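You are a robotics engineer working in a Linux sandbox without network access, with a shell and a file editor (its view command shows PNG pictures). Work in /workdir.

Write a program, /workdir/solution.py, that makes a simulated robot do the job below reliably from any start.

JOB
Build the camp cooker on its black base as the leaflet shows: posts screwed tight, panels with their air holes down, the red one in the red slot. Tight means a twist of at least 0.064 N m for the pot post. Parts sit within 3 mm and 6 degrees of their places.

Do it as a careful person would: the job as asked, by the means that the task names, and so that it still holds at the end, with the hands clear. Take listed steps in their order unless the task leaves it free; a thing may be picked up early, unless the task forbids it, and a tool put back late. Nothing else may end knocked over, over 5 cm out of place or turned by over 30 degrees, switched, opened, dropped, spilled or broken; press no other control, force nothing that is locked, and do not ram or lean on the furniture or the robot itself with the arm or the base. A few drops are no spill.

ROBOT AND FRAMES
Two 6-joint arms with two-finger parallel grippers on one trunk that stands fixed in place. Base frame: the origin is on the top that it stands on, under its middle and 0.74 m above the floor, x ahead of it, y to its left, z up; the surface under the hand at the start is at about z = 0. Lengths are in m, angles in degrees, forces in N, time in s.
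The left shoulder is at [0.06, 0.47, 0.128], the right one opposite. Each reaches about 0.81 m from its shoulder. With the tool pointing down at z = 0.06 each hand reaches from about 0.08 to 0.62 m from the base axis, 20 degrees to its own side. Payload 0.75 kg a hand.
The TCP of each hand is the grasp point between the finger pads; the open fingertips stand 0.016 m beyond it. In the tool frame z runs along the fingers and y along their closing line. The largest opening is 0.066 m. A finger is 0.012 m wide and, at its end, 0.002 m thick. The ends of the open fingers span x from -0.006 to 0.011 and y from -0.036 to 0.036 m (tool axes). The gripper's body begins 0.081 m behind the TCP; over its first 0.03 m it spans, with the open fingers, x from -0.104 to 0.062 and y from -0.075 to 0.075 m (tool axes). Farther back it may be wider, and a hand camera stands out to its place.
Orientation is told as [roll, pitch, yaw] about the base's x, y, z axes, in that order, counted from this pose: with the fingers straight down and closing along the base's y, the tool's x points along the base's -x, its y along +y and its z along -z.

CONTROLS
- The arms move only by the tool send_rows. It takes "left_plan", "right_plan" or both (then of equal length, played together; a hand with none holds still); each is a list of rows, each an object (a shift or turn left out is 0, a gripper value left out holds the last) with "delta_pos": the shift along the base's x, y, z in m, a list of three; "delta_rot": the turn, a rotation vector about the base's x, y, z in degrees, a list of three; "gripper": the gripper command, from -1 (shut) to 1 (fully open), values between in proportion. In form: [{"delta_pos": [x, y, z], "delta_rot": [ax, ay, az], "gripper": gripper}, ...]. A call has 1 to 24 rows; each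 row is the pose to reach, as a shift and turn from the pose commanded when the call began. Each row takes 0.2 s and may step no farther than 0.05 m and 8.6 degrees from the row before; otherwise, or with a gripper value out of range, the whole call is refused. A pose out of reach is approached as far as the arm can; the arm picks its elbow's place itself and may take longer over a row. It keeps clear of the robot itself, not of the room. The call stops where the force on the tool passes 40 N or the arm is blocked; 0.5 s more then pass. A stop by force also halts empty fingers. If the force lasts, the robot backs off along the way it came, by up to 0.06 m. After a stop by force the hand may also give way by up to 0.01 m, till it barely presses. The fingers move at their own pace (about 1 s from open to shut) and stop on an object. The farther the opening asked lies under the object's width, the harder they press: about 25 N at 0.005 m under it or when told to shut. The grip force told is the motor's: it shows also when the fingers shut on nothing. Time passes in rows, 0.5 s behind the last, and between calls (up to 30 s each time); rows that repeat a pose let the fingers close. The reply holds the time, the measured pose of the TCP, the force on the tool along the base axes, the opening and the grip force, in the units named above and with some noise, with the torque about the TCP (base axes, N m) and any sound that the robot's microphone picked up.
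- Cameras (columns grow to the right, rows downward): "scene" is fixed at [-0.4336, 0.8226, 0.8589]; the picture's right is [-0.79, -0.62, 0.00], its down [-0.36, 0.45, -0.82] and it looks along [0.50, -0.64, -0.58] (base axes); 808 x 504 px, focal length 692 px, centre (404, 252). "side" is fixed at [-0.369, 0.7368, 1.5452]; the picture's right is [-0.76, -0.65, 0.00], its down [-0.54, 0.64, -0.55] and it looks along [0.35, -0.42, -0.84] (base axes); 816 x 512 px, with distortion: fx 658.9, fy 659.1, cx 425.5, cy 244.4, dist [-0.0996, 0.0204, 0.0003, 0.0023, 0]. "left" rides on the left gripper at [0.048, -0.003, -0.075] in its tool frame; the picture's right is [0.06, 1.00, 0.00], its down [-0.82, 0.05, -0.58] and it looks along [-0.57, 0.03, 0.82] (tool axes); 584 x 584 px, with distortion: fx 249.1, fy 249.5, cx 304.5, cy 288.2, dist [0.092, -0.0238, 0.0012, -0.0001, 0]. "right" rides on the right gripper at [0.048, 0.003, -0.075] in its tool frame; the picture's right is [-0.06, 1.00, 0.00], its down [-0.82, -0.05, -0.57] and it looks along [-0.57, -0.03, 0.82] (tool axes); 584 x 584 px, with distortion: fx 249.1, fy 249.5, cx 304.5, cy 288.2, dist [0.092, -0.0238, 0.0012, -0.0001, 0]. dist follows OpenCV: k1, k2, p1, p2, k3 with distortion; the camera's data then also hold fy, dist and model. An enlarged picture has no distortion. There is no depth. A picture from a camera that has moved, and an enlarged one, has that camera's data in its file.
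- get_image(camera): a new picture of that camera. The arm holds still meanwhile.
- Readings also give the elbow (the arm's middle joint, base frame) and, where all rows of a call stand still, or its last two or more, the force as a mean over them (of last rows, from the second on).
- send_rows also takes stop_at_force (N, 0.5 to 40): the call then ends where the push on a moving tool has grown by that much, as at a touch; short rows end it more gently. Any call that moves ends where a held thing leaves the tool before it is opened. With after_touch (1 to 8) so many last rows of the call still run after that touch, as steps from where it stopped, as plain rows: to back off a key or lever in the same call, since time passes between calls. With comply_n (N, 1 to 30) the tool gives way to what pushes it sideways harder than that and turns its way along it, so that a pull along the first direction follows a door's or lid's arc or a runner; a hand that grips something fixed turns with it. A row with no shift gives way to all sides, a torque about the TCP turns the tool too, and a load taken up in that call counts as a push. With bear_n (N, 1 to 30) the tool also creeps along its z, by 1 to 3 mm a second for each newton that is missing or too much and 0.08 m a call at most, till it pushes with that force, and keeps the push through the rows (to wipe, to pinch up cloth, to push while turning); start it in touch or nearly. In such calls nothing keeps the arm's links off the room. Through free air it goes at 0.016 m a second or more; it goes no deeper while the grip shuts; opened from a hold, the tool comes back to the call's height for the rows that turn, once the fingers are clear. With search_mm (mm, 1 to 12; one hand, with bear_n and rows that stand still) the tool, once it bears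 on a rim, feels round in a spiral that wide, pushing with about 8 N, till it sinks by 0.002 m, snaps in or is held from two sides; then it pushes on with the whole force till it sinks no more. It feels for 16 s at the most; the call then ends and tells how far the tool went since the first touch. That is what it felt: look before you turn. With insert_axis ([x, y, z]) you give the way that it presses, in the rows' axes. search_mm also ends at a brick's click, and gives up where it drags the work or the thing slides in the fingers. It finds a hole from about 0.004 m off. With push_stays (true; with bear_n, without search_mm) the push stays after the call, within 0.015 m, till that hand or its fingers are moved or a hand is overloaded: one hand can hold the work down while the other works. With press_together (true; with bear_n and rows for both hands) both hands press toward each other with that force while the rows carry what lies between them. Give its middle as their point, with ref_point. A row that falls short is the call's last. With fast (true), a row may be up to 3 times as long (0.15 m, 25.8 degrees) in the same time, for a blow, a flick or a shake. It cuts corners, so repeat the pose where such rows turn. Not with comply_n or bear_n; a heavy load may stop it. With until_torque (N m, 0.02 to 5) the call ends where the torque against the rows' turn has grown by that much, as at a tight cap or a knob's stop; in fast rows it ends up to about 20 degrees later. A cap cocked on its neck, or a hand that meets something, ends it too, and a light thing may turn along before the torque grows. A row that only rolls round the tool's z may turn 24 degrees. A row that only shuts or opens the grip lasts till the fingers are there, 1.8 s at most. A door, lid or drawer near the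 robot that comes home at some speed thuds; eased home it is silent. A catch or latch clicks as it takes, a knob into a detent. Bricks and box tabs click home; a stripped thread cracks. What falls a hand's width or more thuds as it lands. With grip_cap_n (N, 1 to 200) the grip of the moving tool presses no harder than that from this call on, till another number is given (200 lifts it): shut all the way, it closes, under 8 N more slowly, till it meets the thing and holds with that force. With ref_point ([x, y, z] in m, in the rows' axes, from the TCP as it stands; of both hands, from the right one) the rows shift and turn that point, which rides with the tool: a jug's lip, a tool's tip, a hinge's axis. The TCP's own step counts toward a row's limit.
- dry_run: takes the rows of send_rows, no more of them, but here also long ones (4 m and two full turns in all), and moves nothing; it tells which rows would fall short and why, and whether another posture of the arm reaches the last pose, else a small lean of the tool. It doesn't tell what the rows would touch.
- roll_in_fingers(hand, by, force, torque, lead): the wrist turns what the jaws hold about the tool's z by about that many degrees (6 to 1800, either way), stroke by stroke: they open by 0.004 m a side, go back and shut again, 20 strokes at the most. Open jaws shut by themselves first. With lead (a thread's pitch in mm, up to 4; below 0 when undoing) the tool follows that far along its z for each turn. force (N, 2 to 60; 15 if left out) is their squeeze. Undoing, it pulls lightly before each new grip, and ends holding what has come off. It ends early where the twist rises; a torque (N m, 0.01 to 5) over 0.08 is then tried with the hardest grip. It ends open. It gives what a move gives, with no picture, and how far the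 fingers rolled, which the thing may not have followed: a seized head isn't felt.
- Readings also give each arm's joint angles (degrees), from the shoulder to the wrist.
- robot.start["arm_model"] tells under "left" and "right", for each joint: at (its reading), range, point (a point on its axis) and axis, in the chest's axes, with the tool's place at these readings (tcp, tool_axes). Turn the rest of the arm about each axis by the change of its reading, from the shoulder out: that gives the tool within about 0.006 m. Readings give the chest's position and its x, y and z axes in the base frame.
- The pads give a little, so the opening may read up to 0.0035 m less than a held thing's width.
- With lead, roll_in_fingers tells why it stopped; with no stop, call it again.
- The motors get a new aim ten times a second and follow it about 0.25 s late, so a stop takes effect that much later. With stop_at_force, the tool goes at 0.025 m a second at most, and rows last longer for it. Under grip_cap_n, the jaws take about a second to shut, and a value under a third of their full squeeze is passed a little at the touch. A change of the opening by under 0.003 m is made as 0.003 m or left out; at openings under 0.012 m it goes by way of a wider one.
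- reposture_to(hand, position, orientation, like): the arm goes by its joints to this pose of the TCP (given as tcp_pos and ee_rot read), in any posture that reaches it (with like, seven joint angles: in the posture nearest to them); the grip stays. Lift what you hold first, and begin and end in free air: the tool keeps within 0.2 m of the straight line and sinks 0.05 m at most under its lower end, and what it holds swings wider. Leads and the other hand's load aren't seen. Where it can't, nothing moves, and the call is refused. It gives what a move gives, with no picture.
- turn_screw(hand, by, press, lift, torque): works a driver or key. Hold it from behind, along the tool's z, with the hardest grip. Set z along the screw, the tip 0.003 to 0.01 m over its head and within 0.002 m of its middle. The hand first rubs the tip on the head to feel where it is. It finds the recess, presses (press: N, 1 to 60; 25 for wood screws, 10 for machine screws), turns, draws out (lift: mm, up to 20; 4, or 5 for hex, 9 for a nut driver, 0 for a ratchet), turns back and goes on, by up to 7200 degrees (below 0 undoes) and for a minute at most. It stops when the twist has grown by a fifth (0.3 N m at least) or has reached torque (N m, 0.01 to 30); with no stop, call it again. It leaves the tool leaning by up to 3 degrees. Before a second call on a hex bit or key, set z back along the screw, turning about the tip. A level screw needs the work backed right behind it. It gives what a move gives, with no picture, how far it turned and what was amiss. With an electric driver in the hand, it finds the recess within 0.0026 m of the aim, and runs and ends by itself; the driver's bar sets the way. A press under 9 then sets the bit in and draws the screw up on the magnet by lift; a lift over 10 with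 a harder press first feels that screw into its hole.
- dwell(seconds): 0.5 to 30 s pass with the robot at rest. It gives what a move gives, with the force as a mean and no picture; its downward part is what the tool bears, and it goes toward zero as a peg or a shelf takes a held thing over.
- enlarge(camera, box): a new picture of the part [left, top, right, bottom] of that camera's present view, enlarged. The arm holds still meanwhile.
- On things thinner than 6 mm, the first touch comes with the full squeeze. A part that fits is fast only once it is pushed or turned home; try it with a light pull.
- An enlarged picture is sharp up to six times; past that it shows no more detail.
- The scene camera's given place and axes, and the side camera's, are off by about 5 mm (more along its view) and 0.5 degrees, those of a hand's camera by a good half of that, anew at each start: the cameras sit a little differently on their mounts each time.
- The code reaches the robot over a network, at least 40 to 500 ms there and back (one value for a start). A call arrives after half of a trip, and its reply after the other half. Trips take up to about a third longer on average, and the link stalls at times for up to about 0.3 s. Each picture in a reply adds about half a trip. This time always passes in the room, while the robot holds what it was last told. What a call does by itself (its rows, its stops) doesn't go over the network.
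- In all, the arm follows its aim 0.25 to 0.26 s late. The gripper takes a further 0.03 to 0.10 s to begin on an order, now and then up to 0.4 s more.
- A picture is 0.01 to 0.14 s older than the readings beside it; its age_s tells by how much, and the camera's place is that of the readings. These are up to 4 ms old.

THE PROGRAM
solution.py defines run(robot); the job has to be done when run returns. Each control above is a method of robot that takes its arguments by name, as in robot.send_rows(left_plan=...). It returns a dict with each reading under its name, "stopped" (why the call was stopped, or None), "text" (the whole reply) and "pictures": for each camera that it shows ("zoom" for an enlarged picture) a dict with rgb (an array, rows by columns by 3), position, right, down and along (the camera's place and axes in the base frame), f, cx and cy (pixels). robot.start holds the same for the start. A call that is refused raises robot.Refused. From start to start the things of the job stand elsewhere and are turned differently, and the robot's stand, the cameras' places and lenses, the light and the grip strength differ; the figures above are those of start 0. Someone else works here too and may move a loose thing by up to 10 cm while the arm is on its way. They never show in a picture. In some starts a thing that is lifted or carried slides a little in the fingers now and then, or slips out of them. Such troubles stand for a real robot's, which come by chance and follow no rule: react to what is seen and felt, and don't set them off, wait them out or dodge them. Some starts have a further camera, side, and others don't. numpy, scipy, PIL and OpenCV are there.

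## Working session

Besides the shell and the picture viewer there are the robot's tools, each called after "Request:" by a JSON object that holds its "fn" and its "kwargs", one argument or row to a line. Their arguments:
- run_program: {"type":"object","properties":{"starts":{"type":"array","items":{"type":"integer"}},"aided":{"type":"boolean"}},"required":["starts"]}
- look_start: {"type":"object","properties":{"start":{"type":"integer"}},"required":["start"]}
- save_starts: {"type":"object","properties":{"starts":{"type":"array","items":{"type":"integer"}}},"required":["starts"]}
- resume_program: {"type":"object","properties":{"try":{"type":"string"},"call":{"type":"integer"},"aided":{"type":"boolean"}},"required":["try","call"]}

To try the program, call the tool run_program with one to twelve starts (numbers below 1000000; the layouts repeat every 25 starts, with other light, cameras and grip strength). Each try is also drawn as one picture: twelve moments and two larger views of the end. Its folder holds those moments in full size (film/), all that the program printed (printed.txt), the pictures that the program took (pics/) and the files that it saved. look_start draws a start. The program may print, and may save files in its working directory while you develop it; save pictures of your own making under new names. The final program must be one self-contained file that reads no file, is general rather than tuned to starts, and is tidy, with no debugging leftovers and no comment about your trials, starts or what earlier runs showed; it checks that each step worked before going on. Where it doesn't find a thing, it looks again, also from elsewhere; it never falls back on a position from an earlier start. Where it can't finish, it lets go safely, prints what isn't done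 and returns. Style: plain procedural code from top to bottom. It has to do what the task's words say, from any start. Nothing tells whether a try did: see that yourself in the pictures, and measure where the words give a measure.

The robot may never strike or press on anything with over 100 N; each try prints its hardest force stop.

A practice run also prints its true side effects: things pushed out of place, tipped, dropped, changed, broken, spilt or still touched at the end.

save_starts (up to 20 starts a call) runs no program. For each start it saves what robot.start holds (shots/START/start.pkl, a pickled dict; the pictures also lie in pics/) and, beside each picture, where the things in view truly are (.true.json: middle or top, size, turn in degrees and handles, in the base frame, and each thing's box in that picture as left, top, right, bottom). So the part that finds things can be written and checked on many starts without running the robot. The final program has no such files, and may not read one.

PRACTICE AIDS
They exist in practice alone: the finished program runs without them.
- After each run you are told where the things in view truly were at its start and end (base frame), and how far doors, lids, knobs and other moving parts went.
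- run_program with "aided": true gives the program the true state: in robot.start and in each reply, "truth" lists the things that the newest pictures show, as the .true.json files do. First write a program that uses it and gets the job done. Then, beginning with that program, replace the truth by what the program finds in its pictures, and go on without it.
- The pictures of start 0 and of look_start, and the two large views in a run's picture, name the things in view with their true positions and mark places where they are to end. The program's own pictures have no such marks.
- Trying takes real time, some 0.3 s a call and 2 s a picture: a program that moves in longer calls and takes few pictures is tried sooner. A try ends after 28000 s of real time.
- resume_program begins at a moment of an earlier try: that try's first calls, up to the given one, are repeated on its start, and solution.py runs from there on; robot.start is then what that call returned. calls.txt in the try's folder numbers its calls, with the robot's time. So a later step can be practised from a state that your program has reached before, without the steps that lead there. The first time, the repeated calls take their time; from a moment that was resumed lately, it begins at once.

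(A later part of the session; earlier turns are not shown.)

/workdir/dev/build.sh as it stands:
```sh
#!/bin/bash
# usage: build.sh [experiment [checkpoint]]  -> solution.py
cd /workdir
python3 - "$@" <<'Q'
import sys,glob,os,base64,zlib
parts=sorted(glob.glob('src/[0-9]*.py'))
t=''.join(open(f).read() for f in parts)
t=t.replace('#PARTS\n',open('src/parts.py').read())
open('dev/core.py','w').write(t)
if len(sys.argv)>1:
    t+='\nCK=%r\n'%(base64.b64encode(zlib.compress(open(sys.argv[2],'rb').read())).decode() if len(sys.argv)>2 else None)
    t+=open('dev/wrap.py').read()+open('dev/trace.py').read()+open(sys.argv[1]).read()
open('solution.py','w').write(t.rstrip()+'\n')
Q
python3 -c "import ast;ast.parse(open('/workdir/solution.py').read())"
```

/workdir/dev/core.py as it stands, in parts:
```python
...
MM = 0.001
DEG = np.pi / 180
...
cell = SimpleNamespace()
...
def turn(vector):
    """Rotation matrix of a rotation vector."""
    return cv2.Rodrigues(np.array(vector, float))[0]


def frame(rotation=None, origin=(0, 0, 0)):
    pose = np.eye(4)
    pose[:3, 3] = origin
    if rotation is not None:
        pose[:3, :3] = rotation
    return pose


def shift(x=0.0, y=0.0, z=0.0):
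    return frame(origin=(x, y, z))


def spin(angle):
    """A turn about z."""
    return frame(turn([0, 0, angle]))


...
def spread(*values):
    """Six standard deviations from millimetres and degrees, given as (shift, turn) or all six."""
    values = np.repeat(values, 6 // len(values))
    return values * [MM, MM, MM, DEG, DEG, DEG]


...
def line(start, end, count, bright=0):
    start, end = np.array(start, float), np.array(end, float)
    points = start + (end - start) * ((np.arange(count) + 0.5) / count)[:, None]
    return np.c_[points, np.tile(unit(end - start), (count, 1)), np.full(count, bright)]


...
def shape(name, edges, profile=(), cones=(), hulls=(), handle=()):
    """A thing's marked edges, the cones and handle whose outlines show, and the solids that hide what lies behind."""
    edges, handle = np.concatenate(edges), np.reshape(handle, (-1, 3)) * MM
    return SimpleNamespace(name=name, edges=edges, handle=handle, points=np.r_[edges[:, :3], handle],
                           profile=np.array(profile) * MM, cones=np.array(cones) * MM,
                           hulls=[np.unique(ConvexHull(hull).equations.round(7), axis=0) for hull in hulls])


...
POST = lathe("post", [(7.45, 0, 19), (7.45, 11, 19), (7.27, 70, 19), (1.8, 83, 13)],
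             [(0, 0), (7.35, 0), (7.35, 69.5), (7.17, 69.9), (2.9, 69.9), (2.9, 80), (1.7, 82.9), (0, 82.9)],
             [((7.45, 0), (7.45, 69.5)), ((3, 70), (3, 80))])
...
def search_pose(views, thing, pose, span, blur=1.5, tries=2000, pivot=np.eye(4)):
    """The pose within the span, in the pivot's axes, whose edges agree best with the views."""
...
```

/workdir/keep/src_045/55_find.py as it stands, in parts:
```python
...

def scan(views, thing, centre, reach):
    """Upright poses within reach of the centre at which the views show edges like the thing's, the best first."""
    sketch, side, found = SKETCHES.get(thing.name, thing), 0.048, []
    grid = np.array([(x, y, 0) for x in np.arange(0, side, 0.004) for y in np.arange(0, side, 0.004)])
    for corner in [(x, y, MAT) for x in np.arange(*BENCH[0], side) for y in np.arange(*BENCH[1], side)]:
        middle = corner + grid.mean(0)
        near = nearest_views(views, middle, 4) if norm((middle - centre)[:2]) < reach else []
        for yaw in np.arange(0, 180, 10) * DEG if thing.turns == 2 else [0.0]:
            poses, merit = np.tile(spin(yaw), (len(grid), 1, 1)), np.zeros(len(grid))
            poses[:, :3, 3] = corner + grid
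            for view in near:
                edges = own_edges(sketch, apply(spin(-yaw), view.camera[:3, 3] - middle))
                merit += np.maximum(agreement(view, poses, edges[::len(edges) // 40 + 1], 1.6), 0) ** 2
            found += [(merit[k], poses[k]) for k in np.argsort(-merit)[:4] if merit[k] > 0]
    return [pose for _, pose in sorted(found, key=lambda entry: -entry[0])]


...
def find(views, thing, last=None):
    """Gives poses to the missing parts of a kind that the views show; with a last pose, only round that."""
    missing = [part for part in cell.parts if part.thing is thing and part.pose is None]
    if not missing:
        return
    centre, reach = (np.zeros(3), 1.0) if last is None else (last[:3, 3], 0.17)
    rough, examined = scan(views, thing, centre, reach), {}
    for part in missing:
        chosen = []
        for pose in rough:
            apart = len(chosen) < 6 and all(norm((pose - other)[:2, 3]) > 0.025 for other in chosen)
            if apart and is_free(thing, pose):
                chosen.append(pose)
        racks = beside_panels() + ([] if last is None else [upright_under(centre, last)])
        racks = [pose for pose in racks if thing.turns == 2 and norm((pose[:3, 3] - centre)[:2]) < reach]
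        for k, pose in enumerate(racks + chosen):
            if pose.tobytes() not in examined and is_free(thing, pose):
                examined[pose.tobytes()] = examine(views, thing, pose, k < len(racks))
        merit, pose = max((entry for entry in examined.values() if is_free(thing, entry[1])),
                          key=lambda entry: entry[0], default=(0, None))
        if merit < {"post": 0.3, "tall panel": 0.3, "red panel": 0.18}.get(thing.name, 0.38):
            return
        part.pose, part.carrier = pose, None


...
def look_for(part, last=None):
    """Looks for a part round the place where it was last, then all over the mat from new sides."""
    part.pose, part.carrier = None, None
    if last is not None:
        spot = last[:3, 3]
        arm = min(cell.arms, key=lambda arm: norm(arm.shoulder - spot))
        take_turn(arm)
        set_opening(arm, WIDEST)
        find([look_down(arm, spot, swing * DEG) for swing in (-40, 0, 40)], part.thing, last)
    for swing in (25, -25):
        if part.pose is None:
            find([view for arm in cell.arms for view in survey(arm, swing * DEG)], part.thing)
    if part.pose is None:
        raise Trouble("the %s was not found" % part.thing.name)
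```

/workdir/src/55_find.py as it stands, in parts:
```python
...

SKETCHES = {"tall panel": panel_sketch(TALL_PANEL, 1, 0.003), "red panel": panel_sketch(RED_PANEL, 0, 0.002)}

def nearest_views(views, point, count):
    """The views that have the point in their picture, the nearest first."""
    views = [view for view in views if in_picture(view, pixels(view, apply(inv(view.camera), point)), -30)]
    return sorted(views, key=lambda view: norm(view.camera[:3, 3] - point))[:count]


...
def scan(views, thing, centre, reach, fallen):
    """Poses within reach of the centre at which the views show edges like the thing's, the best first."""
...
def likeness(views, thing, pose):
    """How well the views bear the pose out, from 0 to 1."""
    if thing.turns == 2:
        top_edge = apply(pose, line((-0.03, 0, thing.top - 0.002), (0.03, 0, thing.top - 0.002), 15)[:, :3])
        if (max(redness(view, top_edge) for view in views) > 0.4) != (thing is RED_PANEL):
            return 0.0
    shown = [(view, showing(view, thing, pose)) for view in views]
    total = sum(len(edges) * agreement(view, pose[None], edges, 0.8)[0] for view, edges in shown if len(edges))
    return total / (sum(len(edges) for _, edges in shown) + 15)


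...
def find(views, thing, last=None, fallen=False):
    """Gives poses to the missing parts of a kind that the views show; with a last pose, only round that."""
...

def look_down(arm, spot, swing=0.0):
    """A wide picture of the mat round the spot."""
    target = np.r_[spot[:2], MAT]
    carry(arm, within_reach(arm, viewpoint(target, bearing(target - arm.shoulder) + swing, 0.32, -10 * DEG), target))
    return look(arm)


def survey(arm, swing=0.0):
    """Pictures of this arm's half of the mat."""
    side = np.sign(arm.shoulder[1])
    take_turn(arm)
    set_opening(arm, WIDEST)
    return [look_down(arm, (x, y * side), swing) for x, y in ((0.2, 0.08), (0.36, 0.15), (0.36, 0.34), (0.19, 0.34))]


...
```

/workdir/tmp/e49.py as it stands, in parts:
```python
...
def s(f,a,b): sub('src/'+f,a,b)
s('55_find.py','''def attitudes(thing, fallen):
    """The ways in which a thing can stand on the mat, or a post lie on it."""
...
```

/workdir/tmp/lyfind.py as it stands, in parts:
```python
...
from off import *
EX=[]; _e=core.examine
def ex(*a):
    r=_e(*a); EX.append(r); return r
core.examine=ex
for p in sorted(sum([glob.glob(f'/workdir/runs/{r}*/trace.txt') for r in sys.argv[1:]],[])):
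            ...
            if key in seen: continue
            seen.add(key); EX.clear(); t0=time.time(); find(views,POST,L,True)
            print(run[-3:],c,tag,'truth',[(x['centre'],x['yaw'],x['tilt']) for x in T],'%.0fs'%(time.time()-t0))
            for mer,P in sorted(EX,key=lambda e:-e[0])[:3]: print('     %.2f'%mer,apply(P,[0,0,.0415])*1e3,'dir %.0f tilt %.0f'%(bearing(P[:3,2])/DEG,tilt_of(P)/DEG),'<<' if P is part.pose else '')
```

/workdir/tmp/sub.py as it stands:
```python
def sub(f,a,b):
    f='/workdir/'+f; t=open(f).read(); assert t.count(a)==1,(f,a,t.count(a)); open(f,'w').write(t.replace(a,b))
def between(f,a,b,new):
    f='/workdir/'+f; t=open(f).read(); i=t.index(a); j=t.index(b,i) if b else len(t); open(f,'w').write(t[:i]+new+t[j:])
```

```bash
cd /workdir && cp keep/src_045/55_find.py src/55_find.py && cd tmp && cat > e50.py <<'E'
from sub import *
def s(f,a,b): sub('src/'+f,a,b)
s('55_find.py','''SKETCHES = {''','''def fallen_sketch():
    """A post that lies along x, from above: its outline, brighter within."""
    corners = np.array([(-40, 0, 7.5), (-40, 7.4, 7.5), (30, 7.4, 7.5), (30, 3, 7.5), (40, 3, 7.5), (43, 0, 7.5)]) * MM
    return shape("fallen post", [line(a * [1, side, 1], b * [1, side, 1], count, -side)
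                                 for a, b, count in zip(corners, corners[1:], (5, 12, 3, 6, 2)) for side in (1, -1)])


FALLEN_POST = fallen_sketch()
LYING = shift(-0.04, 0, 0.0075) @ frame(turn([0, 90 * DEG, 0]))
SKETCHES = {''')
s('55_find.py','''def scan(views, thing, centre, reach):
    """Upright poses within reach of the centre at which the views show edges like the thing's, the best first."""
    sketch, side, found = SKETCHES.get(thing.name, thing), 0.048, []
''','''def scan(views, sketch, yaws, centre, reach):
    """Poses on the mat within reach of the centre at which the views show edges like the sketch's, the best first."""
    side, found = 0.048, []
''')
s('55_find.py','''        for yaw in np.arange(0, 180, 10) * DEG if thing.turns == 2 else [0.0]:
''','''        for yaw in np.radians(yaws):
''')
s('55_find.py','''    rough, examined = scan(views, thing, centre, reach), {}
''','''    yaws = range(0, 180, 10) if thing.turns == 2 else [0]
    rough, examined = scan(views, SKETCHES.get(thing.name, thing), yaws, centre, reach), {}
''')
s('55_find.py','''def look_down(''','''def yellowness(view):
    """The view with only the yellowness of its picture, in which brass stands out from the mat."""
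    _, green, blue = view.image.transpose(2, 0, 1)
    image = np.dstack([255 * (green - blue) / (green + blue + 20)] * 3)
    return SimpleNamespace(**{**vars(view), "image": image, "slopes": {}})


def find_fallen(views, last):
    """The pose of a post that lies on its side, or None; with a last pose, only round that."""
    views, found = [yellowness(view) for view in views], []
    centre, reach = (np.zeros(3), 0.6) if last is None else (last[:3, 3], 0.17)
    for rough in scan(views, FALLEN_POST, range(0, 360, 8), centre, reach)[:6]:
        near = nearest_views(views, rough[:3, 3], 3)
        for pose in rough, rough @ shift(-0.01) @ spin(np.pi):
            pose = search_pose(near, FALLEN_POST, pose, spread(12, 4, 9, 0, 6, 6), 1.3, 3000)
            found.append((likeness(near, FALLEN_POST, pose), pose @ LYING))
    merit, pose = max(found, key=lambda entry: entry[0], default=(0, None))
    return pose if merit > 0.45 else None


def find_again(views, part, last=None):
    """Looks for one part in new views; a post may have fallen over."""
    part.pose = find_fallen(views, last) if part.thing is POST else None
    find(views, part.thing, last)


def look_down(''')
s('55_find.py','''find([look_down(arm, spot, swing * DEG) for swing in (-40, 0, 40)], part.thing, last)''','''find_again([look_down(arm, spot, swing * DEG) for swing in (-40, 0, 40)], part, last)''')
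s('55_find.py','''find([view for arm in cell.arms for view in survey(arm, swing * DEG)], part.thing)''','''find_again([view for arm in cell.arms for view in survey(arm, swing * DEG)], part)''')
s('55_find.py','''    if thing.turns == 2:
        top_edge''','''    if thing.name.endswith("panel"):
        top_edge''')
E
python3 e50.py; cd ..; dev/build.sh; python3 - <<'E'
t=open('/workdir/tmp/lyfind.py').read()
t=t.replace('''_e=core.examine
def ex(*a):
    r=_e(*a); EX.append(r); return r
core.examine=ex''','''_e=core.likeness
def ex(v,t,p):
    r=_e(v,t,p); EX.append((r,p@LYING)); return r
core.likeness=ex''').replace("find(views,POST,L,True)","part.pose=find_fallen(views,L)").replace("'<<' if P is part.pose else ''","'<<' if part.pose is not None and np.allclose(P,part.pose) else ''")
t=t.replace("for mer,P in sorted(EX,key=lambda e:-e[0])[:3]: print","EX.sort(key=lambda e:-e[0])\n            for mer,P in EX[:1]+[e for e in EX if e[1][:3,2]@EX[0][1][:3,2]<0.5][:1]: print")
open('/workdir/tmp/lyfind.py','w').write(t)
E
python3 tmp/lyfind.py 046
```

```text
100 147 near truth [([0.295, 0.097, 0.017], -155.0, 90)] 5s
     0.63 [294.18  97.72  19.8 ] dir -66 tilt 87 <<
     0.49 [294.46  98.26  17.37] dir 109 tilt 89 
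100 147 all truth [([0.295, 0.097, 0.017], -155.0, 90)] 24s
     0.59 [294.33  97.32  17.47] dir -65 tilt 91 <<
     0.45 [294.32  98.88  18.7 ] dir 110 tilt 88 
100 255 near truth [([0.251, 0.202, 0.051], -87.0, 0)] 5s
     0.30 [400.62 279.83  10.68] dir -5 tilt 82 
     0.26 [399.01 277.73  19.29] dir -178 tilt 95 
101 88 near truth [([0.219, 0.055, 0.017], -154.0, 90)] 6s
     0.57 [218.96  63.44  25.13] dir -63 tilt 88 <<
     0.45 [218.56  64.46  23.77] dir 111 tilt 85 
101 151 near truth [([-0.045, 0.191, 0.008], 173.0, 90)] 5s
     0.27 [393.97 246.72   9.7 ] dir -1 tilt 93 
     0.20 [391.1  239.24  25.29] dir 179 tilt 93 
101 151 all truth [([-0.045, 0.191, 0.008], 173.0, 90)] 23s
     0.25 [481.58  12.09  15.  ] dir 93 tilt 89 
     0.24 [481.1    2.44  16.7 ] dir -92 tilt 89 
104 87 near truth [([0.265, 0.174, 0.017], 41.0, 90)] 6s
     0.61 [255.94 180.58  18.6 ] dir 132 tilt 87 <<
     0.43 [257.37 179.7   18.03] dir -43 tilt 98 
104 87 all truth [([0.265, 0.174, 0.017], 41.0, 90)] 23s
     0.52 [256.46 181.02  15.46] dir 130 tilt 90 <<
     0.38 [255.36 179.83  18.85] dir -55 tilt 87 
105 89 near truth [([0.26, 0.168, 0.016], 144.0, 90)] 6s
     0.62 [260.06 170.58  19.96] dir 55 tilt 89 <<
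     0.43 [260.09 169.51  21.77] dir -120 tilt 88 
105 89 all truth [([0.26, 0.168, 0.016], 144.0, 90)] 24s
     0.58 [260.34 171.3   15.8 ] dir 54 tilt 89 <<
     0.40 [253.26 161.99  10.85] dir -126 tilt 98 
105 252 near truth [([0.256, 0.165, 0.017], 145.0, 90)] 6s
     0.59 [257.09 169.27  24.41] dir 55 tilt 96 <<
     0.48 [256.01 167.45  19.77] dir -119 tilt 86 
105 272 all truth [([0.256, 0.165, 0.017], 145.0, 90)] 20s
     0.39 [ 488.36 -136.56   11.13] dir 93 tilt 92 
     0.32 [482.81 -31.7   16.32] dir -91 tilt 91 
105 608 near truth [([0.219, 0.244, 0.017], 63.0, 90)] 5s
     0.63 [218.78 247.08  20.92] dir 153 tilt 87 <<
     0.45 [219.97 246.67  19.36] dir -22 tilt 94 
```

```bash
cd /workdir && f(){ grep -a -v "base share\|examine" runs/$1/trace.txt | sed -n "/$2/,/$3/p" | cut -c1-140 | head -$4; }; f 046_start100 "take post c192" "checkpoint 05" 60 | tail -32; echo; f 046_start101 "take post c9" "checkpoint 04" 40; echo; f 046_start105 "take post c61" "checkpoint 06" 40
```

```text
      fit189 c212 v[72] post share 0.85 n 84 at [381.56 -53.23  27.78] tilt 0.4 d [-0.02 -0.04  0.13 -0.07 -0.05 -0.02]
      fit190 c212 v[72] post share 0.82 n 81 at [381.46 -53.17  27.67] tilt 0.4 d [-0.12  0.01  0.02 -0.01  0.07 -0.02]
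   off_seat beside 1.5 above 4.6 tilt 0.4
   creep  c213 t463 off [0.0 0.7 -0.2 -0.0 -0.1 0.2] z 96.1 F [0.0 -0.1 -3.4]
      fit193 c215 v[74] post share 0.89 n 88 at [380.64 -54.08  36.42] tilt 0.1 d [-0.05 -0.01 -0.08  0.01  0.08 -0.02]
   creep  c216 t464 off [-0.2 0.4 2.8 -0.0 0.1 0.1] z 96.2 F [-0.7 0.0 0.1]
   settle c218 t466 off [0.0 -0.1 -1.8 -0.1 -0.1 -0.0] z 91.6 F [-0.9 -3.7 -1.2]
   off_seat beside 0.1 above 8.7 tilt 0.2
   creep  c219 t468 off [0.6 1.0 6.5 0.1 -0.1 0.3] z 87.4 F [-1.4 -1.3 3.5]
   off_seat beside 1.2 above 4.5 tilt 0.1
      fit194 c220 v[75] post share 0.87 n 86 at [381.06 -53.71  27.61] tilt 0.0 d [-0.14 -0.07 -0.08 -0.07  0.16 -0.06]
   off_seat beside 1.2 above 4.4 tilt 0.0
   creep  c221 t469 off [0.1 -0.3 -2.3 -0.4 0.2 -0.1] z 94.1 F [0.6 1.7 -2.9]
      fit197 c223 v[77] post share 0.87 n 86 at [380.51 -55.25  34.86] tilt 0.5 d [ 0.08 -0.09  0.01 -0.07 -0.05 -0.01]
   creep  c224 t471 off [-0.0 -0.0 1.2 -0.0 -0.0 0.1] z 94.9 F [1.5 5.0 -2.3]
   settle c224 t471 off [-0.0 -0.1 1.2 -0.0 -0.0 0.1] z 94.9 F [1.5 5.0 -2.3]
   off_seat beside 0.7 above 11.7 tilt 0.0
   creep  c225 t472 off [0.2 0.5 4.6 0.6 -0.0 0.3] z 85.9 F [-0.1 -0.4 0.1]
   off_seat beside 0.4 above 2.6 tilt 0.6
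   creep  c226 t474 off [0.3 -0.0 4.2 0.4 -0.2 0.1] z 82.9 F [-1.3 -3.2 -0.3]
      fit198 c227 v[78] post share 0.87 n 87 at [380.93 -55.43  22.84] tilt 0.1 d [-0.19 -0.37 -0.15 -0.37  0.22 -0.17]
   off_seat beside 0.8 above -0.6 tilt 0.1
 release c227 t474
   creep  c228 t475 off [-0.0 -0.0 -0.9 0.0 0.1 0.0] z 83.0 F [1.5 0.6 -4.0]
   grip   c229 t476 27 -> 26.2 0.1N
   creep  c230 t479 off [0.7 0.4 1.0 0.4 -0.4 -0.2] z 131.2 F [-0.9 -0.4 -1.4]
      fit201 c232 v[80] post share 0.89 n 91 at [381.05 -55.68  22.68] tilt 0.1 d [-0.21  0.11  2.03 -0.12 -0.43  0.  ]
   off_seat beside 0.3 above -0.6 tilt 0.1
 seated True c232 t479
   TRUTH post [-0.0 0.8 0.5] yaw -53.0 tilt 0 base [0.335, -0.055, 0.02] -91.0 panels []
   off_seat beside 0.3 above -0.6 tilt 0.1
## checkpoint 05 at call 232 clock 479.3

 take post c96 t254 left cost 0.7 at [201.8 100.6 11.7] grip [-2.0 0.0 56.0] lean 55
   grip   c97 t266 36 -> 36.0 0.1N
      fit130 c99 v[39] post share 0.87 n 80 at [198.91  99.96  15.15] tilt 88.3 d [ 0.1   0.18 -0.05  2.    1.   -0.21]
      fit131 c101 v[40] post share 0.88 n 82 at [199.11  99.95  17.03] tilt 90.4 d [ 0.07  0.1   0.21  1.14  0.58 -0.04]
   creep  c102 t278 off [1.1 -1.2 2.3 -0.6 -0.1 0.1] z 27.3 F [-1.3 1.7 0.4]
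   settle c104 t281 off [-0.7 0.5 -0.3 0.4 0.2 0.1] z 24.7 F [-1.6 3.1 1.7]
   grip   c105 t283 0 -> 14.1 25.9N
   creep  c106 t285 off [-1.3 0.6 -3.7 0.3 0.3 -0.1] z 50.9 F [1.1 -2.0 -1.9]
      fit132 c107 v[41] post share 0.80 n 78 at [197.89 100.31  44.25] tilt 91.0 d [ 0.35 -0.09 -0.11 -0.16 -0.14 -0.03]
      fit133 c107 v[41] post share 0.79 n 77 at [197.89 100.31  44.26] tilt 91.0 d [ 0.35 -0.09 -0.1  -0.18 -0.12 -0.03]
 put c107 t285 [-23.5 -40.7 14.0]
      fit136 c111 v[43] post share 0.98 n 95 at [315.23 -87.25  48.33] tilt 0.9 d [-0.28  0.03  0.04 -0.29  0.04 -0.08]
   creep  c112 t299 off [2.0 1.0 -2.0 0.1 -0.0 -0.2] z 95.4 F [-0.8 0.1 0.8]
   settle c114 t302 off [0.0 0.1 -1.4 0.3 -0.4 -0.4] z 96.0 F [1.5 -2.4 -1.8]
   off_seat beside 0.5 above 9.1 tilt 0.5
   creep  c115 t304 off [0.5 -2.0 6.9 -0.7 -0.0 0.0] z 91.7 F [-1.4 0.7 2.4]
   off_seat beside 1.9 above 4.9 tilt 0.7
      fit137 c116 v[44] post share 0.94 n 91 at [315.2  -90.26  28.63] tilt 0.8 d [ 0.06 -0.06  0.02 -0.04 -0.   -0.  ]
   off_seat beside 2.0 above 5.2 tilt 0.8
   creep  c117 t306 off [0.1 0.9 -1.3 0.1 0.2 0.1] z 99.1 F [-0.1 0.1 -3.4]
      fit140 c119 v[46] post share 0.96 n 93 at [314.53 -86.83  36.36] tilt 0.3 d [ 0.01  0.07 -0.01  0.11  0.03  0.01]
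   creep  c120 t309 off [0.5 -0.0 3.4 -0.1 -0.1 -0.1] z 101.1 F [0.5 0.5 0.8]
   settle c122 t312 off [-0.2 -1.3 1.2 -0.5 0.2 -0.0] z 98.8 F [-1.9 -0.2 -0.2]
   off_seat beside 0.7 above 11.7 tilt 0.5
   creep  c123 t314 off [0.4 -0.0 1.7 -0.4 -0.1 0.2] z 86.8 F [0.6 1.4 5.3]
   off_seat beside 0.4 above -0.3 tilt 0.4
      fit141 c124 v[47] post share 0.93 n 90 at [314.51 -87.97  23.44] tilt 0.3 d [-0.25  0.23  0.01  0.08  0.1  -0.02]
   off_seat beside 0.2 above -0.2 tilt 0.3
 release c124 t314
   creep  c125 t317 off [0.0 0.1 -0.9 0.2 -0.1 -0.1] z 87.0 F [-0.7 -0.4 -3.2]
   grip   c126 t318 27 -> 27.0 0.0N
   creep  c127 t321 off [-1.2 1.8 -3.6 0.5 0.1 -0.4] z 125.8 F [0.4 0.5 -1.0]
      fit144 c129 v[49] post share 0.87 n 89 at [314.13 -88.59  23.87] tilt 1.2 d [-0.06  0.07  0.17  0.19  0.12 -0.  ]
   off_seat beside 1.0 above 0.3 tilt 1.2
 seated True c129 t321
   TRUTH post [-0.5 -0.3 0.5] yaw -62.0 tilt 0 base [0.335, -0.055, 0.02] -90.0 panels []
   off_seat beside 1.0 above 0.3 tilt 1.2
## checkpoint 04 at call 129 clock 321.4

 take post c615 t1578 left cost 6.3 at [255.1 228.3 14.6] grip [2.0 0.0 56.0] lean 62
   grip   c616 t1590 36 -> 36.0 0.0N
      fit521 c618 v[207] post share 0.89 n 90 at [255.85 228.15  15.26] tilt 90.4 d [-0.68  0.44  0.69  0.21  0.42  0.  ]
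   creep  c619 t1599 off [0.6 -0.0 -0.1 -0.0 -0.2 0.1] z 26.9 F [0.2 -0.5 2.4]
   settle c619 t1599 off [0.6 -0.0 -0.1 -0.0 -0.2 0.1] z 26.9 F [0.2 -0.5 2.4]
   grip   c620 t1601 0 -> 14.2 26.2N
   creep  c621 t1603 off [-0.7 1.0 0.4 -0.2 -0.0 -0.3] z 57.3 F [-0.4 0.0 -2.9]
      fit522 c622 v[208] post share 0.90 n 91 at [254.67 229.43  46.53] tilt 90.3 d [-0.62  0.63  0.59  0.23  0.23  0.21]
 put c622 t1603 [-23.5 40.7 14.0]
      fit525 c627 v[210] post share 0.88 n 89 at [306.66  39.4   45.41] tilt 0.5 d [ 0.05  0.04  0.12  0.01 -0.13  0.02]
   creep  c628 t1620 off [-1.3 -0.8 -0.1 0.1 0.2 0.1] z 90.1 F [-0.6 0.3 0.4]
   settle c630 t1622 off [0.6 0.6 -1.2 0.2 -0.1 -0.2] z 88.9 F [0.2 -1.2 0.1]
   off_seat beside 0.6 above 9.3 tilt 0.2
   creep  c631 t1624 off [0.3 0.3 2.1 0.1 -0.0 0.1] z 79.8 F [-0.2 1.8 3.1]
   off_seat beside 0.4 above 0.1 tilt 0.1
      fit526 c632 v[211] post share 0.89 n 90 at [304.39  36.21  22.42] tilt 0.2 d [-0.01 -0.23 -0.09 -0.24  0.02 -0.1 ]
   off_seat beside 0.5 above -0.0 tilt 0.2
 release c632 t1624
   creep  c633 t1625 off [-0.1 -0.0 -0.7 0.2 0.0 -0.2] z 80.0 F [2.2 -4.9 -6.7]
   grip   c634 t1627 27 -> 26.1 0.0N
   creep  c635 t1630 off [-0.9 1.2 -0.3 0.1 -0.0 -0.1] z 126.5 F [0.7 0.3 -1.6]
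      fit529 c637 v[213] post share 0.94 n 95 at [304.64  35.77  22.36] tilt 0.2 d [-0.16 -0.12  1.2  -0.25 -0.32  0.  ]
   off_seat beside 0.5 above -0.4 tilt 0.2
 seated True c637 t1630
   TRUTH post [-0.4 -0.4 0.5] yaw -57.0 tilt 0 base [0.33, -0.006, 0.02] -87.0 panels []
   off_seat beside 0.5 above -0.4 tilt 0.2
## checkpoint 06 at call 637 clock 1629.7
```

```bash
cd /workdir && ls && ls src dev keep runs | head -120 && wc -l src/*.py solution.py
```

```text
dev
keep
pics
runs
shots
solution.py
src
start0
tmp
dev:
build.sh
core.py
droop.py
e1.py
e10.py
e11.py
e12.py
e13.py
e14.py
e15.py
e16.py
e17.py
e18.py
e19.py
e2.py
e3.py
e4.py
e5.py
e6.py
e7.py
e8.py
e9.py
fitarm.py
fitbase.py
fitbase2.py
fitbase3.py
fitfing.py
fits.py
geo.py
kin.py
off.py
planchk.py
pr.sh
replay.py
trace.py
vis0.py
wrap.py
x1.py
x2.py
x3.py
x5.py
x6.py
xlib.py

keep:
clean_040.py
clean_045.py
src_040
src_044
src_045

runs:
003_start0
004_start0
005_start0
006_start1
006_start3
007_start1
008_start0
009_start0
010_start0
011_start0
012_start0
013_start0
014_start1
015_start0
016_start0
017_start0
018_start0
019_start0
020_start0
021_start0
022_start0
023_start0
024_start0
025_start101
025_start102
025_start104
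025_start105
025_start107
025_start108
026_start101
026_start102
026_start104
026_start105
027_start101
027_start102
027_start104
027_start105
028_start101
028_start102
028_start104
028_start105
029_start101
029_start102
029_start104
030_start101
030_start102
030_start104
031_start101
031_start102
031_start104
032_start100
032_start103
032_start105
032_start106
032_start109
032_start113
032_start120
032_start123
033_start126
033_start127
033_start129
033_start132
033_start133
033_start135
033_start136
033_start137
034_start139
    35 src/00_head.py
    81 src/10_geom.py
   226 src/20_arm.py
   336 src/30_see.py
   161 src/40_cal.py
   200 src/50_plan.py
   185 src/55_find.py
   327 src/60_move.py
   207 src/70_job.py
    51 src/parts.py
  1808 solution.py
  3617 total
```

```bash
cd /workdir && cat src/55_find.py && cat src/70_job.py
```

```text
# ---------------------------------------------------------------- finding the parts

BENCH = (0.08, 0.5), (-0.47, 0.52)
RACK_PITCH = 0.045


def panel_sketch(panel, bright, half):
    """A panel from afar: its top edge shines as a broad stripe."""
    edges = [line((-0.033, side * half, panel.top), (0.033, side * half, panel.top), 20, -side * bright)
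             for side in (1, -1)]
    edges += [line((x, 0, 0.014), (x, 0, panel.top - 0.005), 10) for x in (-0.038, 0.038)]
    return shape(panel.name, edges)


def fallen_sketch():
    """A post that lies along x, from above: its outline, brighter within."""
    corners = np.array([(-40, 0, 7.5), (-40, 7.4, 7.5), (30, 7.4, 7.5), (30, 3, 7.5), (40, 3, 7.5), (43, 0, 7.5)]) * MM
    return shape("fallen post", [line(a * [1, side, 1], b * [1, side, 1], count, -side)
                                 for a, b, count in zip(corners, corners[1:], (5, 12, 3, 6, 2)) for side in (1, -1)])


FALLEN_POST = fallen_sketch()
LYING = shift(-0.04, 0, 0.0075) @ frame(turn([0, 90 * DEG, 0]))
SKETCHES = {"tall panel": panel_sketch(TALL_PANEL, 1, 0.003), "red panel": panel_sketch(RED_PANEL, 0, 0.002)}


def nearest_views(views, point, count):
    """The views that have the point in their picture, the nearest first."""
    views = [view for view in views if in_picture(view, pixels(view, apply(inv(view.camera), point)), -30)]
    return sorted(views, key=lambda view: norm(view.camera[:3, 3] - point))[:count]


def scan(views, sketch, yaws, centre, reach):
    """Poses on the mat within reach of the centre at which the views show edges like the sketch's, the best first."""
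    side, found = 0.048, []
    grid = np.array([(x, y, 0) for x in np.arange(0, side, 0.004) for y in np.arange(0, side, 0.004)])
    for corner in [(x, y, MAT) for x in np.arange(*BENCH[0], side) for y in np.arange(*BENCH[1], side)]:
        middle = corner + grid.mean(0)
        near = nearest_views(views, middle, 4) if norm((middle - centre)[:2]) < reach else []
        for yaw in np.radians(yaws):
            poses, merit = np.tile(spin(yaw), (len(grid), 1, 1)), np.zeros(len(grid))
            poses[:, :3, 3] = corner + grid
            for view in near:
                edges = own_edges(sketch, apply(spin(-yaw), view.camera[:3, 3] - middle))
                merit += np.maximum(agreement(view, poses, edges[::len(edges) // 40 + 1], 1.6), 0) ** 2
            found += [(merit[k], poses[k]) for k in np.argsort(-merit)[:4] if merit[k] > 0]
    return [pose for _, pose in sorted(found, key=lambda entry: -entry[0])]


def likeness(views, thing, pose):
    """How well the views bear the pose out, from 0 to 1."""
    if thing.name.endswith("panel"):
        top_edge = apply(pose, line((-0.03, 0, thing.top - 0.002), (0.03, 0, thing.top - 0.002), 15)[:, :3])
        if (max(redness(view, top_edge) for view in views) > 0.4) != (thing is RED_PANEL):
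            return 0.0
    shown = [(view, showing(view, thing, pose)) for view in views]
    total = sum(len(edges) * agreement(view, pose[None], edges, 0.8)[0] for view, edges in shown if len(edges))
    return total / (sum(len(edges) for _, edges in shown) + 15)


def examine(views, thing, pose, racked=False):
    """Works a rough pose out fully. Gives its likeness, counted higher for a panel in the racks, and the pose."""
    views, pivot = nearest_views(views, pose[:3, 3], 3), shift(z=thing.top)
    if not views:
        return 0.0, pose
    if thing.turns == 2:
        span = spread(2, 11, 3, 7, 1, 1.5) if racked else spread(18, 5, 3, 7, 2, 7)
    else:
        span = spread(7, 7, 9, *[7 if thing.top > 0.04 else 16] * 2, 0)
    pose = search_pose(views, thing, pose, span, 1.3, 3000, pivot)
    turned = [pose @ spin(yaw) for yaw in np.arange(0, 360 / thing.turns, 3) * DEG]
    if thing.name == "pot":
        pose = max(turned, key=lambda option: handle_blues(views, option).clip(0).sum())
    elif thing is RING:
        pose = max(turned, key=lambda option: likeness(views, thing, option))
    pose = fit_pose(views, thing, pose, loose_doubt(thing), (3, 2, 2), pivot=pivot).pose
    merit = likeness(views, thing, pose) * (1.5 if racked else 1)
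    if apply(pose, thing.points)[:, 2].min() < -0.007 or (thing.turns == 2 and tilt_of(pose) > 13 * DEG):
        merit /= 2
    return merit, upright_under(apply(pose, [0, 0, thing.top]), pose) if thing.turns == 2 else pose


def upright_under(point, pose):
    return shift(point[0], point[1], MAT) @ spin(bearing(pose[:3, 0]))


def loose_doubt(thing):
    return spread(4, 4, 3, 4, 4, 4 if thing.turns < 6 else 0.01)


def is_free(thing, pose):
    """Whether a thing at this pose would stand clear of the base and of the parts already known."""
    a, b, radius = thing.footprint[0]
    return clearances(apply(pose, np.linspace(a, b, 5)) * [1, 1, 0], obstacles()).min() > max(radius - 0.012, 0.008)


def beside_panels():
    """Where a panel would stand in the racks next to those of the loose panels that are known."""
    loose = [part.pose for part in cell.parts if part.thing.turns == 2 and part.carrier is None]
    return [pose @ shift(y=side * RACK_PITCH) for pose in loose if pose is not None for side in (1, -1)]


def find(views, thing, last=None):
    """Gives poses to the missing parts of a kind that the views show; with a last pose, only round that."""
    missing = [part for part in cell.parts if part.thing is thing and part.pose is None]
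    if not missing:
        return
    centre, reach = (np.zeros(3), 1.0) if last is None else (last[:3, 3], 0.17)
    yaws = range(0, 180, 10) if thing.turns == 2 else [0]
    rough, examined = scan(views, SKETCHES.get(thing.name, thing), yaws, centre, reach), {}
    for part in missing:
        chosen = []
        for pose in rough:
            apart = len(chosen) < 6 and all(norm((pose - other)[:2, 3]) > 0.025 for other in chosen)
            if apart and is_free(thing, pose):
                chosen.append(pose)
        racks = beside_panels() + ([] if last is None else [upright_under(centre, last)])
        racks = [pose for pose in racks if thing.turns == 2 and norm((pose[:3, 3] - centre)[:2]) < reach]
        for k, pose in enumerate(racks + chosen):
            if pose.tobytes() not in examined and is_free(thing, pose):
                examined[pose.tobytes()] = examine(views, thing, pose, k < len(racks))
        merit, pose = max((entry for entry in examined.values() if is_free(thing, entry[1])),
                          key=lambda entry: entry[0], default=(0, None))
        if merit < {"post": 0.3, "tall panel": 0.3, "red panel": 0.18}.get(thing.name, 0.38):
            return
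        part.pose, part.carrier = pose, None


def yellowness(view):
    """The view with only the yellowness of its picture, in which brass stands out from the mat."""
    _, green, blue = view.image.transpose(2, 0, 1)
    image = np.dstack([255 * (green - blue) / (green + blue + 20)] * 3)
    return SimpleNamespace(**{**vars(view), "image": image, "slopes": {}})


def find_fallen(views, last):
    """The pose of a post that lies on its side, or None; with a last pose, only round that."""
    views, found = [yellowness(view) for view in views], []
    centre, reach = (np.zeros(3), 0.6) if last is None else (last[:3, 3], 0.17)
    for rough in scan(views, FALLEN_POST, range(0, 360, 8), centre, reach)[:6]:
        near = nearest_views(views, rough[:3, 3], 3)
        for pose in rough, rough @ shift(-0.01) @ spin(np.pi):
            pose = search_pose(near, FALLEN_POST, pose, spread(12, 4, 9, 0, 6, 6), 1.3, 3000)
            found.append((likeness(near, FALLEN_POST, pose), pose @ LYING))
    merit, pose = max(found, key=lambda entry: entry[0], default=(0, None))
    return pose if merit > 0.45 else None


def find_again(views, part, last=None):
    """Looks for one part in new views; a post may have fallen over."""
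    part.pose = find_fallen(views, last) if part.thing is POST else None
    find(views, part.thing, last)


def look_down(arm, spot, swing=0.0):
    """A wide picture of the mat round the spot."""
    target = np.r_[spot[:2], MAT]
    carry(arm, within_reach(arm, viewpoint(target, bearing(target - arm.shoulder) + swing, 0.32, -10 * DEG), target))
    return look(arm)


def survey(arm, swing=0.0):
    """Pictures of this arm's half of the mat."""
    side = np.sign(arm.shoulder[1])
    take_turn(arm)
    set_opening(arm, WIDEST)
    return [look_down(arm, (x, y * side), swing) for x, y in ((0.2, 0.08), (0.36, 0.15), (0.36, 0.34), (0.19, 0.34))]


def look_for(part, last=None):
    """Looks for a part round the place where it was last, then all over the mat from new sides."""
    part.pose, part.carrier = None, None
    if last is not None:
        spot = last[:3, 3]
        arm = min(cell.arms, key=lambda arm: norm(arm.shoulder - spot))
        take_turn(arm)
        set_opening(arm, WIDEST)
        find_again([look_down(arm, spot, swing * DEG) for swing in (-40, 0, 40)], part, last)
    for swing in (25, -25):
        if part.pose is None:
            find_again([view for arm in cell.arms for view in survey(arm, swing * DEG)], part)
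    if part.pose is None:
        raise Trouble("the %s was not found" % part.thing.name)


# ---------------------------------------------------------------- the job

THREAD = 0.004
KIT = [RING, POT, LID, STOVE, PAN, COVER] + [POST] * 3 + [TALL_PANEL] * 5 + [RED_PANEL]
HOSTS = {"stove": "pan", "cover": "stove", "lid": "pot"}


def stud(angle):
    return spin(angle * DEG) @ shift(STUD_RADIUS, 0, PLATE + THREAD)


def slot(angle):
    return spin(angle * DEG) @ shift(SLOT_RADIUS, 0, PLATE) @ spin(90 * DEG)


def start_up(robot):
    cell.robot, cell.base, cell.anchored, cell.views, cell.snags = robot, None, False, [], []
    cell.parts = [SimpleNamespace(thing=thing, pose=None, carrier=None, seat=None, plan=None, leeway=0)
                  for thing in KIT]
    cell.left, cell.right = cell.arms = [new_arm(robot.start, hand) for hand in ("left", "right")]
    take_reading(robot.start)
    for arm in cell.arms:
        arm.lens = make_view(arm, robot.start["pictures"][arm.hand])


def prepare(hand):
    """Calibrates an arm on the base and has it look its half of the mat over."""
    arm = getattr(cell, hand)
    take_turn(arm)
    calibrate_arm(arm)
    cell.views += survey(arm)


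def find_parts():
    for thing in {thing.name: thing for thing in KIT}.values():
        find(cell.views, thing)


def relay_plan(part, seat):
    """Where no one arm can do the move: the best first leg to an empty slot, from which the other arm can go on."""
    before, options = (part.pose, part.carrier), []
    for stopover in [slot(angle) for angle in range(0, 360, 60)] if part.thing.turns == 2 else []:
        if all(other.seat is None or norm((other.seat - stopover)[:3, 3]) > 0.01 for other in cell.parts):
            first = plan_move(part, stopover)
            part.pose, part.carrier = stopover, "base"
            second = first and plan_move(part, seat)
            part.pose, part.carrier = before
            options += [(first.cost + second.cost, first)] if second else []
    if not options:
        raise Trouble("no hand can bring the %s to its seat" % part.thing.name)
    return min(options, key=lambda option: option[0])[1]


def let_go(arm):
    """Frees a hand after a mishap; what is still in its fingers is first stood back where it was taken."""
    for part in cell.parts:
        if part.carrier == arm.hand and arm.opening > EMPTY:
            if norm(gap(true_tool(arm), part.plan.gripped)[:3]) > 0.01:
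                carry(arm, shift(z=0.03) @ part.plan.gripped)
                settle(arm, shift(z=0.03) @ part.plan.gripped)
            creep(arm, part.plan.gripped, learn=0)
            part.pose, part.carrier = part.plan.start, None
        elif part.carrier == arm.hand:
            part.pose, part.carrier = pose_of(part), None
    set_opening(arm, min(WIDEST, arm.opening + 0.016))
    carry(arm, aloft(arm, true_tool(arm)))


def recover(plan, part):
    """Lets go and finds the part again: at its seat, where it was taken, or wherever else it has got to."""
    arm, thing = plan.arm, part.thing
    let_go(arm)
    last = pose_of(part)
    place = min(cell.base @ plan.seat, plan.start, key=lambda place: norm((last - place)[:2, 3]))
    part.pose, part.carrier, views, pose = place, None, [], None
    for _ in range(2 if norm((last - place)[:2, 3]) < 0.025 else 0):
        step_aside(arm, apply(place, [0, 0, thing.top]))
        pose = sight_standing(arm, thing, place, 8, views, 0.7)
    if pose is None:
        return look_for(part, last)
    part.pose = pose
    if floor_under(pose[:3, 3]) > MAT:
        sight_base(arm)
        part.pose, part.carrier = inv(cell.base) @ pose, "base"


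def aim_at(part, seat, host):
    """Where a part is let go: it follows its host's real place most of the way; the red panel starts aslant."""
    if host is not None:
        return shift(*0.7 * apply(inv(cell.base) @ pose_of(host), [0, 0, host.thing.top])[:2]) @ seat
    if part.thing is RED_PANEL:
        return seat @ shift(z=0.008) @ frame(turn([6 * DEG, 0, 0])) @ shift(z=-0.004)
    return seat


def seat_part(part, seat):
    """Brings a part to its seat (base frame). Where it does not go in, the part that is to take it is looked at too."""
    thing = part.thing
    host = next((other for other in cell.parts if other.thing.name == HOSTS.get(thing.name)), None)
    if part.pose is None:
        look_for(part)
    for part.leeway in thing.leeway + 0.2 * MM * np.arange(7):
        direct = plan_move(part, aim_at(part, seat, host))
        plan = direct or relay_plan(part, aim_at(part, seat, host))
        try:
            take(plan, part)
            put(plan, part)
            release(plan, part)
            is_seated(plan.arm, part, seat if direct else plan.seat)
        except Trouble as trouble:
            print(trouble)
            cell.snags.append(plan.start @ plan.grip)
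            recover(plan, part)
            if host is not None and part.carrier is None and not isinstance(trouble, Lost):
                inspect(host)
        if part.carrier == "base" and sits_well(part, seat) and (thing.turns != 2 or stand_panel(part, seat)):
            part.seat, cell.snags = seat, []
            return
    raise Trouble("the %s would not stay in its seat" % thing.name)


def fit_part(thing, seat):
    """Seats a loose part of this kind: one that has been gripped before, or else the nearest."""
    loose = [part for part in cell.parts if part.thing is thing and part.seat is None]
    seat_part(min(loose, key=lambda part: (part.plan is None, np.inf if part.pose is None
                                           else norm(gap(pose_of(part), cell.base)[:2]))), seat)


def inspect(part):
    """Looks at a fitted part again and puts it right if it has shifted. Tells whether it needed no touch."""
    part.thing = POT_BY_HANDLE if part.thing is POT else part.thing
    part.leeway = max(part.leeway + 0.2 * MM, 2.3 * MM)
    thing, seat, seated = part.thing, part.seat, False
    if part.pose is None:
        seat_part(part, seat)
    plan = plan_wedge(part, seat) if thing.turns == 2 else plan_move(part, seat)
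    if plan is None:
        raise Trouble("no hand can reach the %s" % thing.name)
    hover(plan, thing, cell.base @ plan.seat)
    try:
        seated = is_seated(plan.arm, part, seat)
    except Lost:
        recover(plan, part)
    if seated and (thing.turns != 2 or stands_firm(part, seat, 2.8 * MM)):
        return True
    if thing.name in ("stove", "pot") and part.carrier == "base":
        plan.start = pose_of(part) if thing.turns == 1 else cell.base @ plan.seat
        slide(plan, part)
    elif not (seated and stand_panel(part, seat)):
        seat_part(part, seat)
    return False


def check_work(*names):
    """Inspects the parts of these kinds in turn, till a whole round needs no touch."""
    parts, untouched = [part for name in names for part in cell.parts if part.thing.name == name], 0
    for part in parts * 8:
        untouched = untouched + 1 if inspect(part) else 0
        if untouched == len(parts):
            return
    raise Trouble("the parts do not stay in their seats")


def screw_post(angle):
    screw(next(part for part in cell.parts if part.seat is not None and np.allclose(part.seat, stud(angle))))


STEPS = [("calibrating the %s arm" % hand, prepare, hand) for hand in ("right", "left")]
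STEPS += [("finding the parts", find_parts)]
STEPS += [("post at %d degrees" % angle, fit_part, POST, stud(angle)) for angle in (-120, 0, 120)]
STEPS += [("tightening the post at %d degrees" % angle, screw_post, angle) for angle in (-120, 0, 120)]
STEPS += [("pan", fit_part, PAN, shift(z=PLATE)),
          ("stove", fit_part, STOVE, shift(z=PLATE + 0.0024)),
          ("cover", fit_part, COVER, shift(z=PLATE + 0.0424)),
          ("checking the stove", check_work, "stove", "cover"),
          ("ring", fit_part, RING, shift(z=PLATE + 0.07))]
STEPS += [("tall panel at %d degrees" % angle, fit_part, TALL_PANEL, slot(angle)) for angle in (-60, -120, 0, 60, 120)]
STEPS += [("red panel", fit_part, RED_PANEL, slot(180)),
          ("standing the panels upright", check_work, "tall panel", "red panel"),
          ("pot", fit_part, POT, shift(z=PLATE + 0.074) @ spin(90 * DEG)),
          ("lid", fit_part, LID, shift(z=PLATE + 0.1368)),
          ("the last check", check_work, "pot", "lid", "tall panel", "red panel")]


def attempt(name, action, *arguments):
    """Runs one step and tells whether it worked."""
    try:
        action(*arguments)
    except (Trouble, cell.robot.Refused) as trouble:
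        print("%s: %s" % (name, trouble))
        return False
    return True


def run(robot):
    start_up(robot)
    steps, failures = list(STEPS), 0
    while steps and failures < 4:
        if attempt(*steps[0]):
            steps.pop(0)
            continue
        failures += 1
        for arm in cell.arms:
            attempt("letting go", let_go, arm)
    for arm in cell.arms:
        attempt("drawing the hand back", park, arm)
    print("Not done: %s." % ", ".join(step[0] for step in steps) if steps else "The cooker is built.")
```

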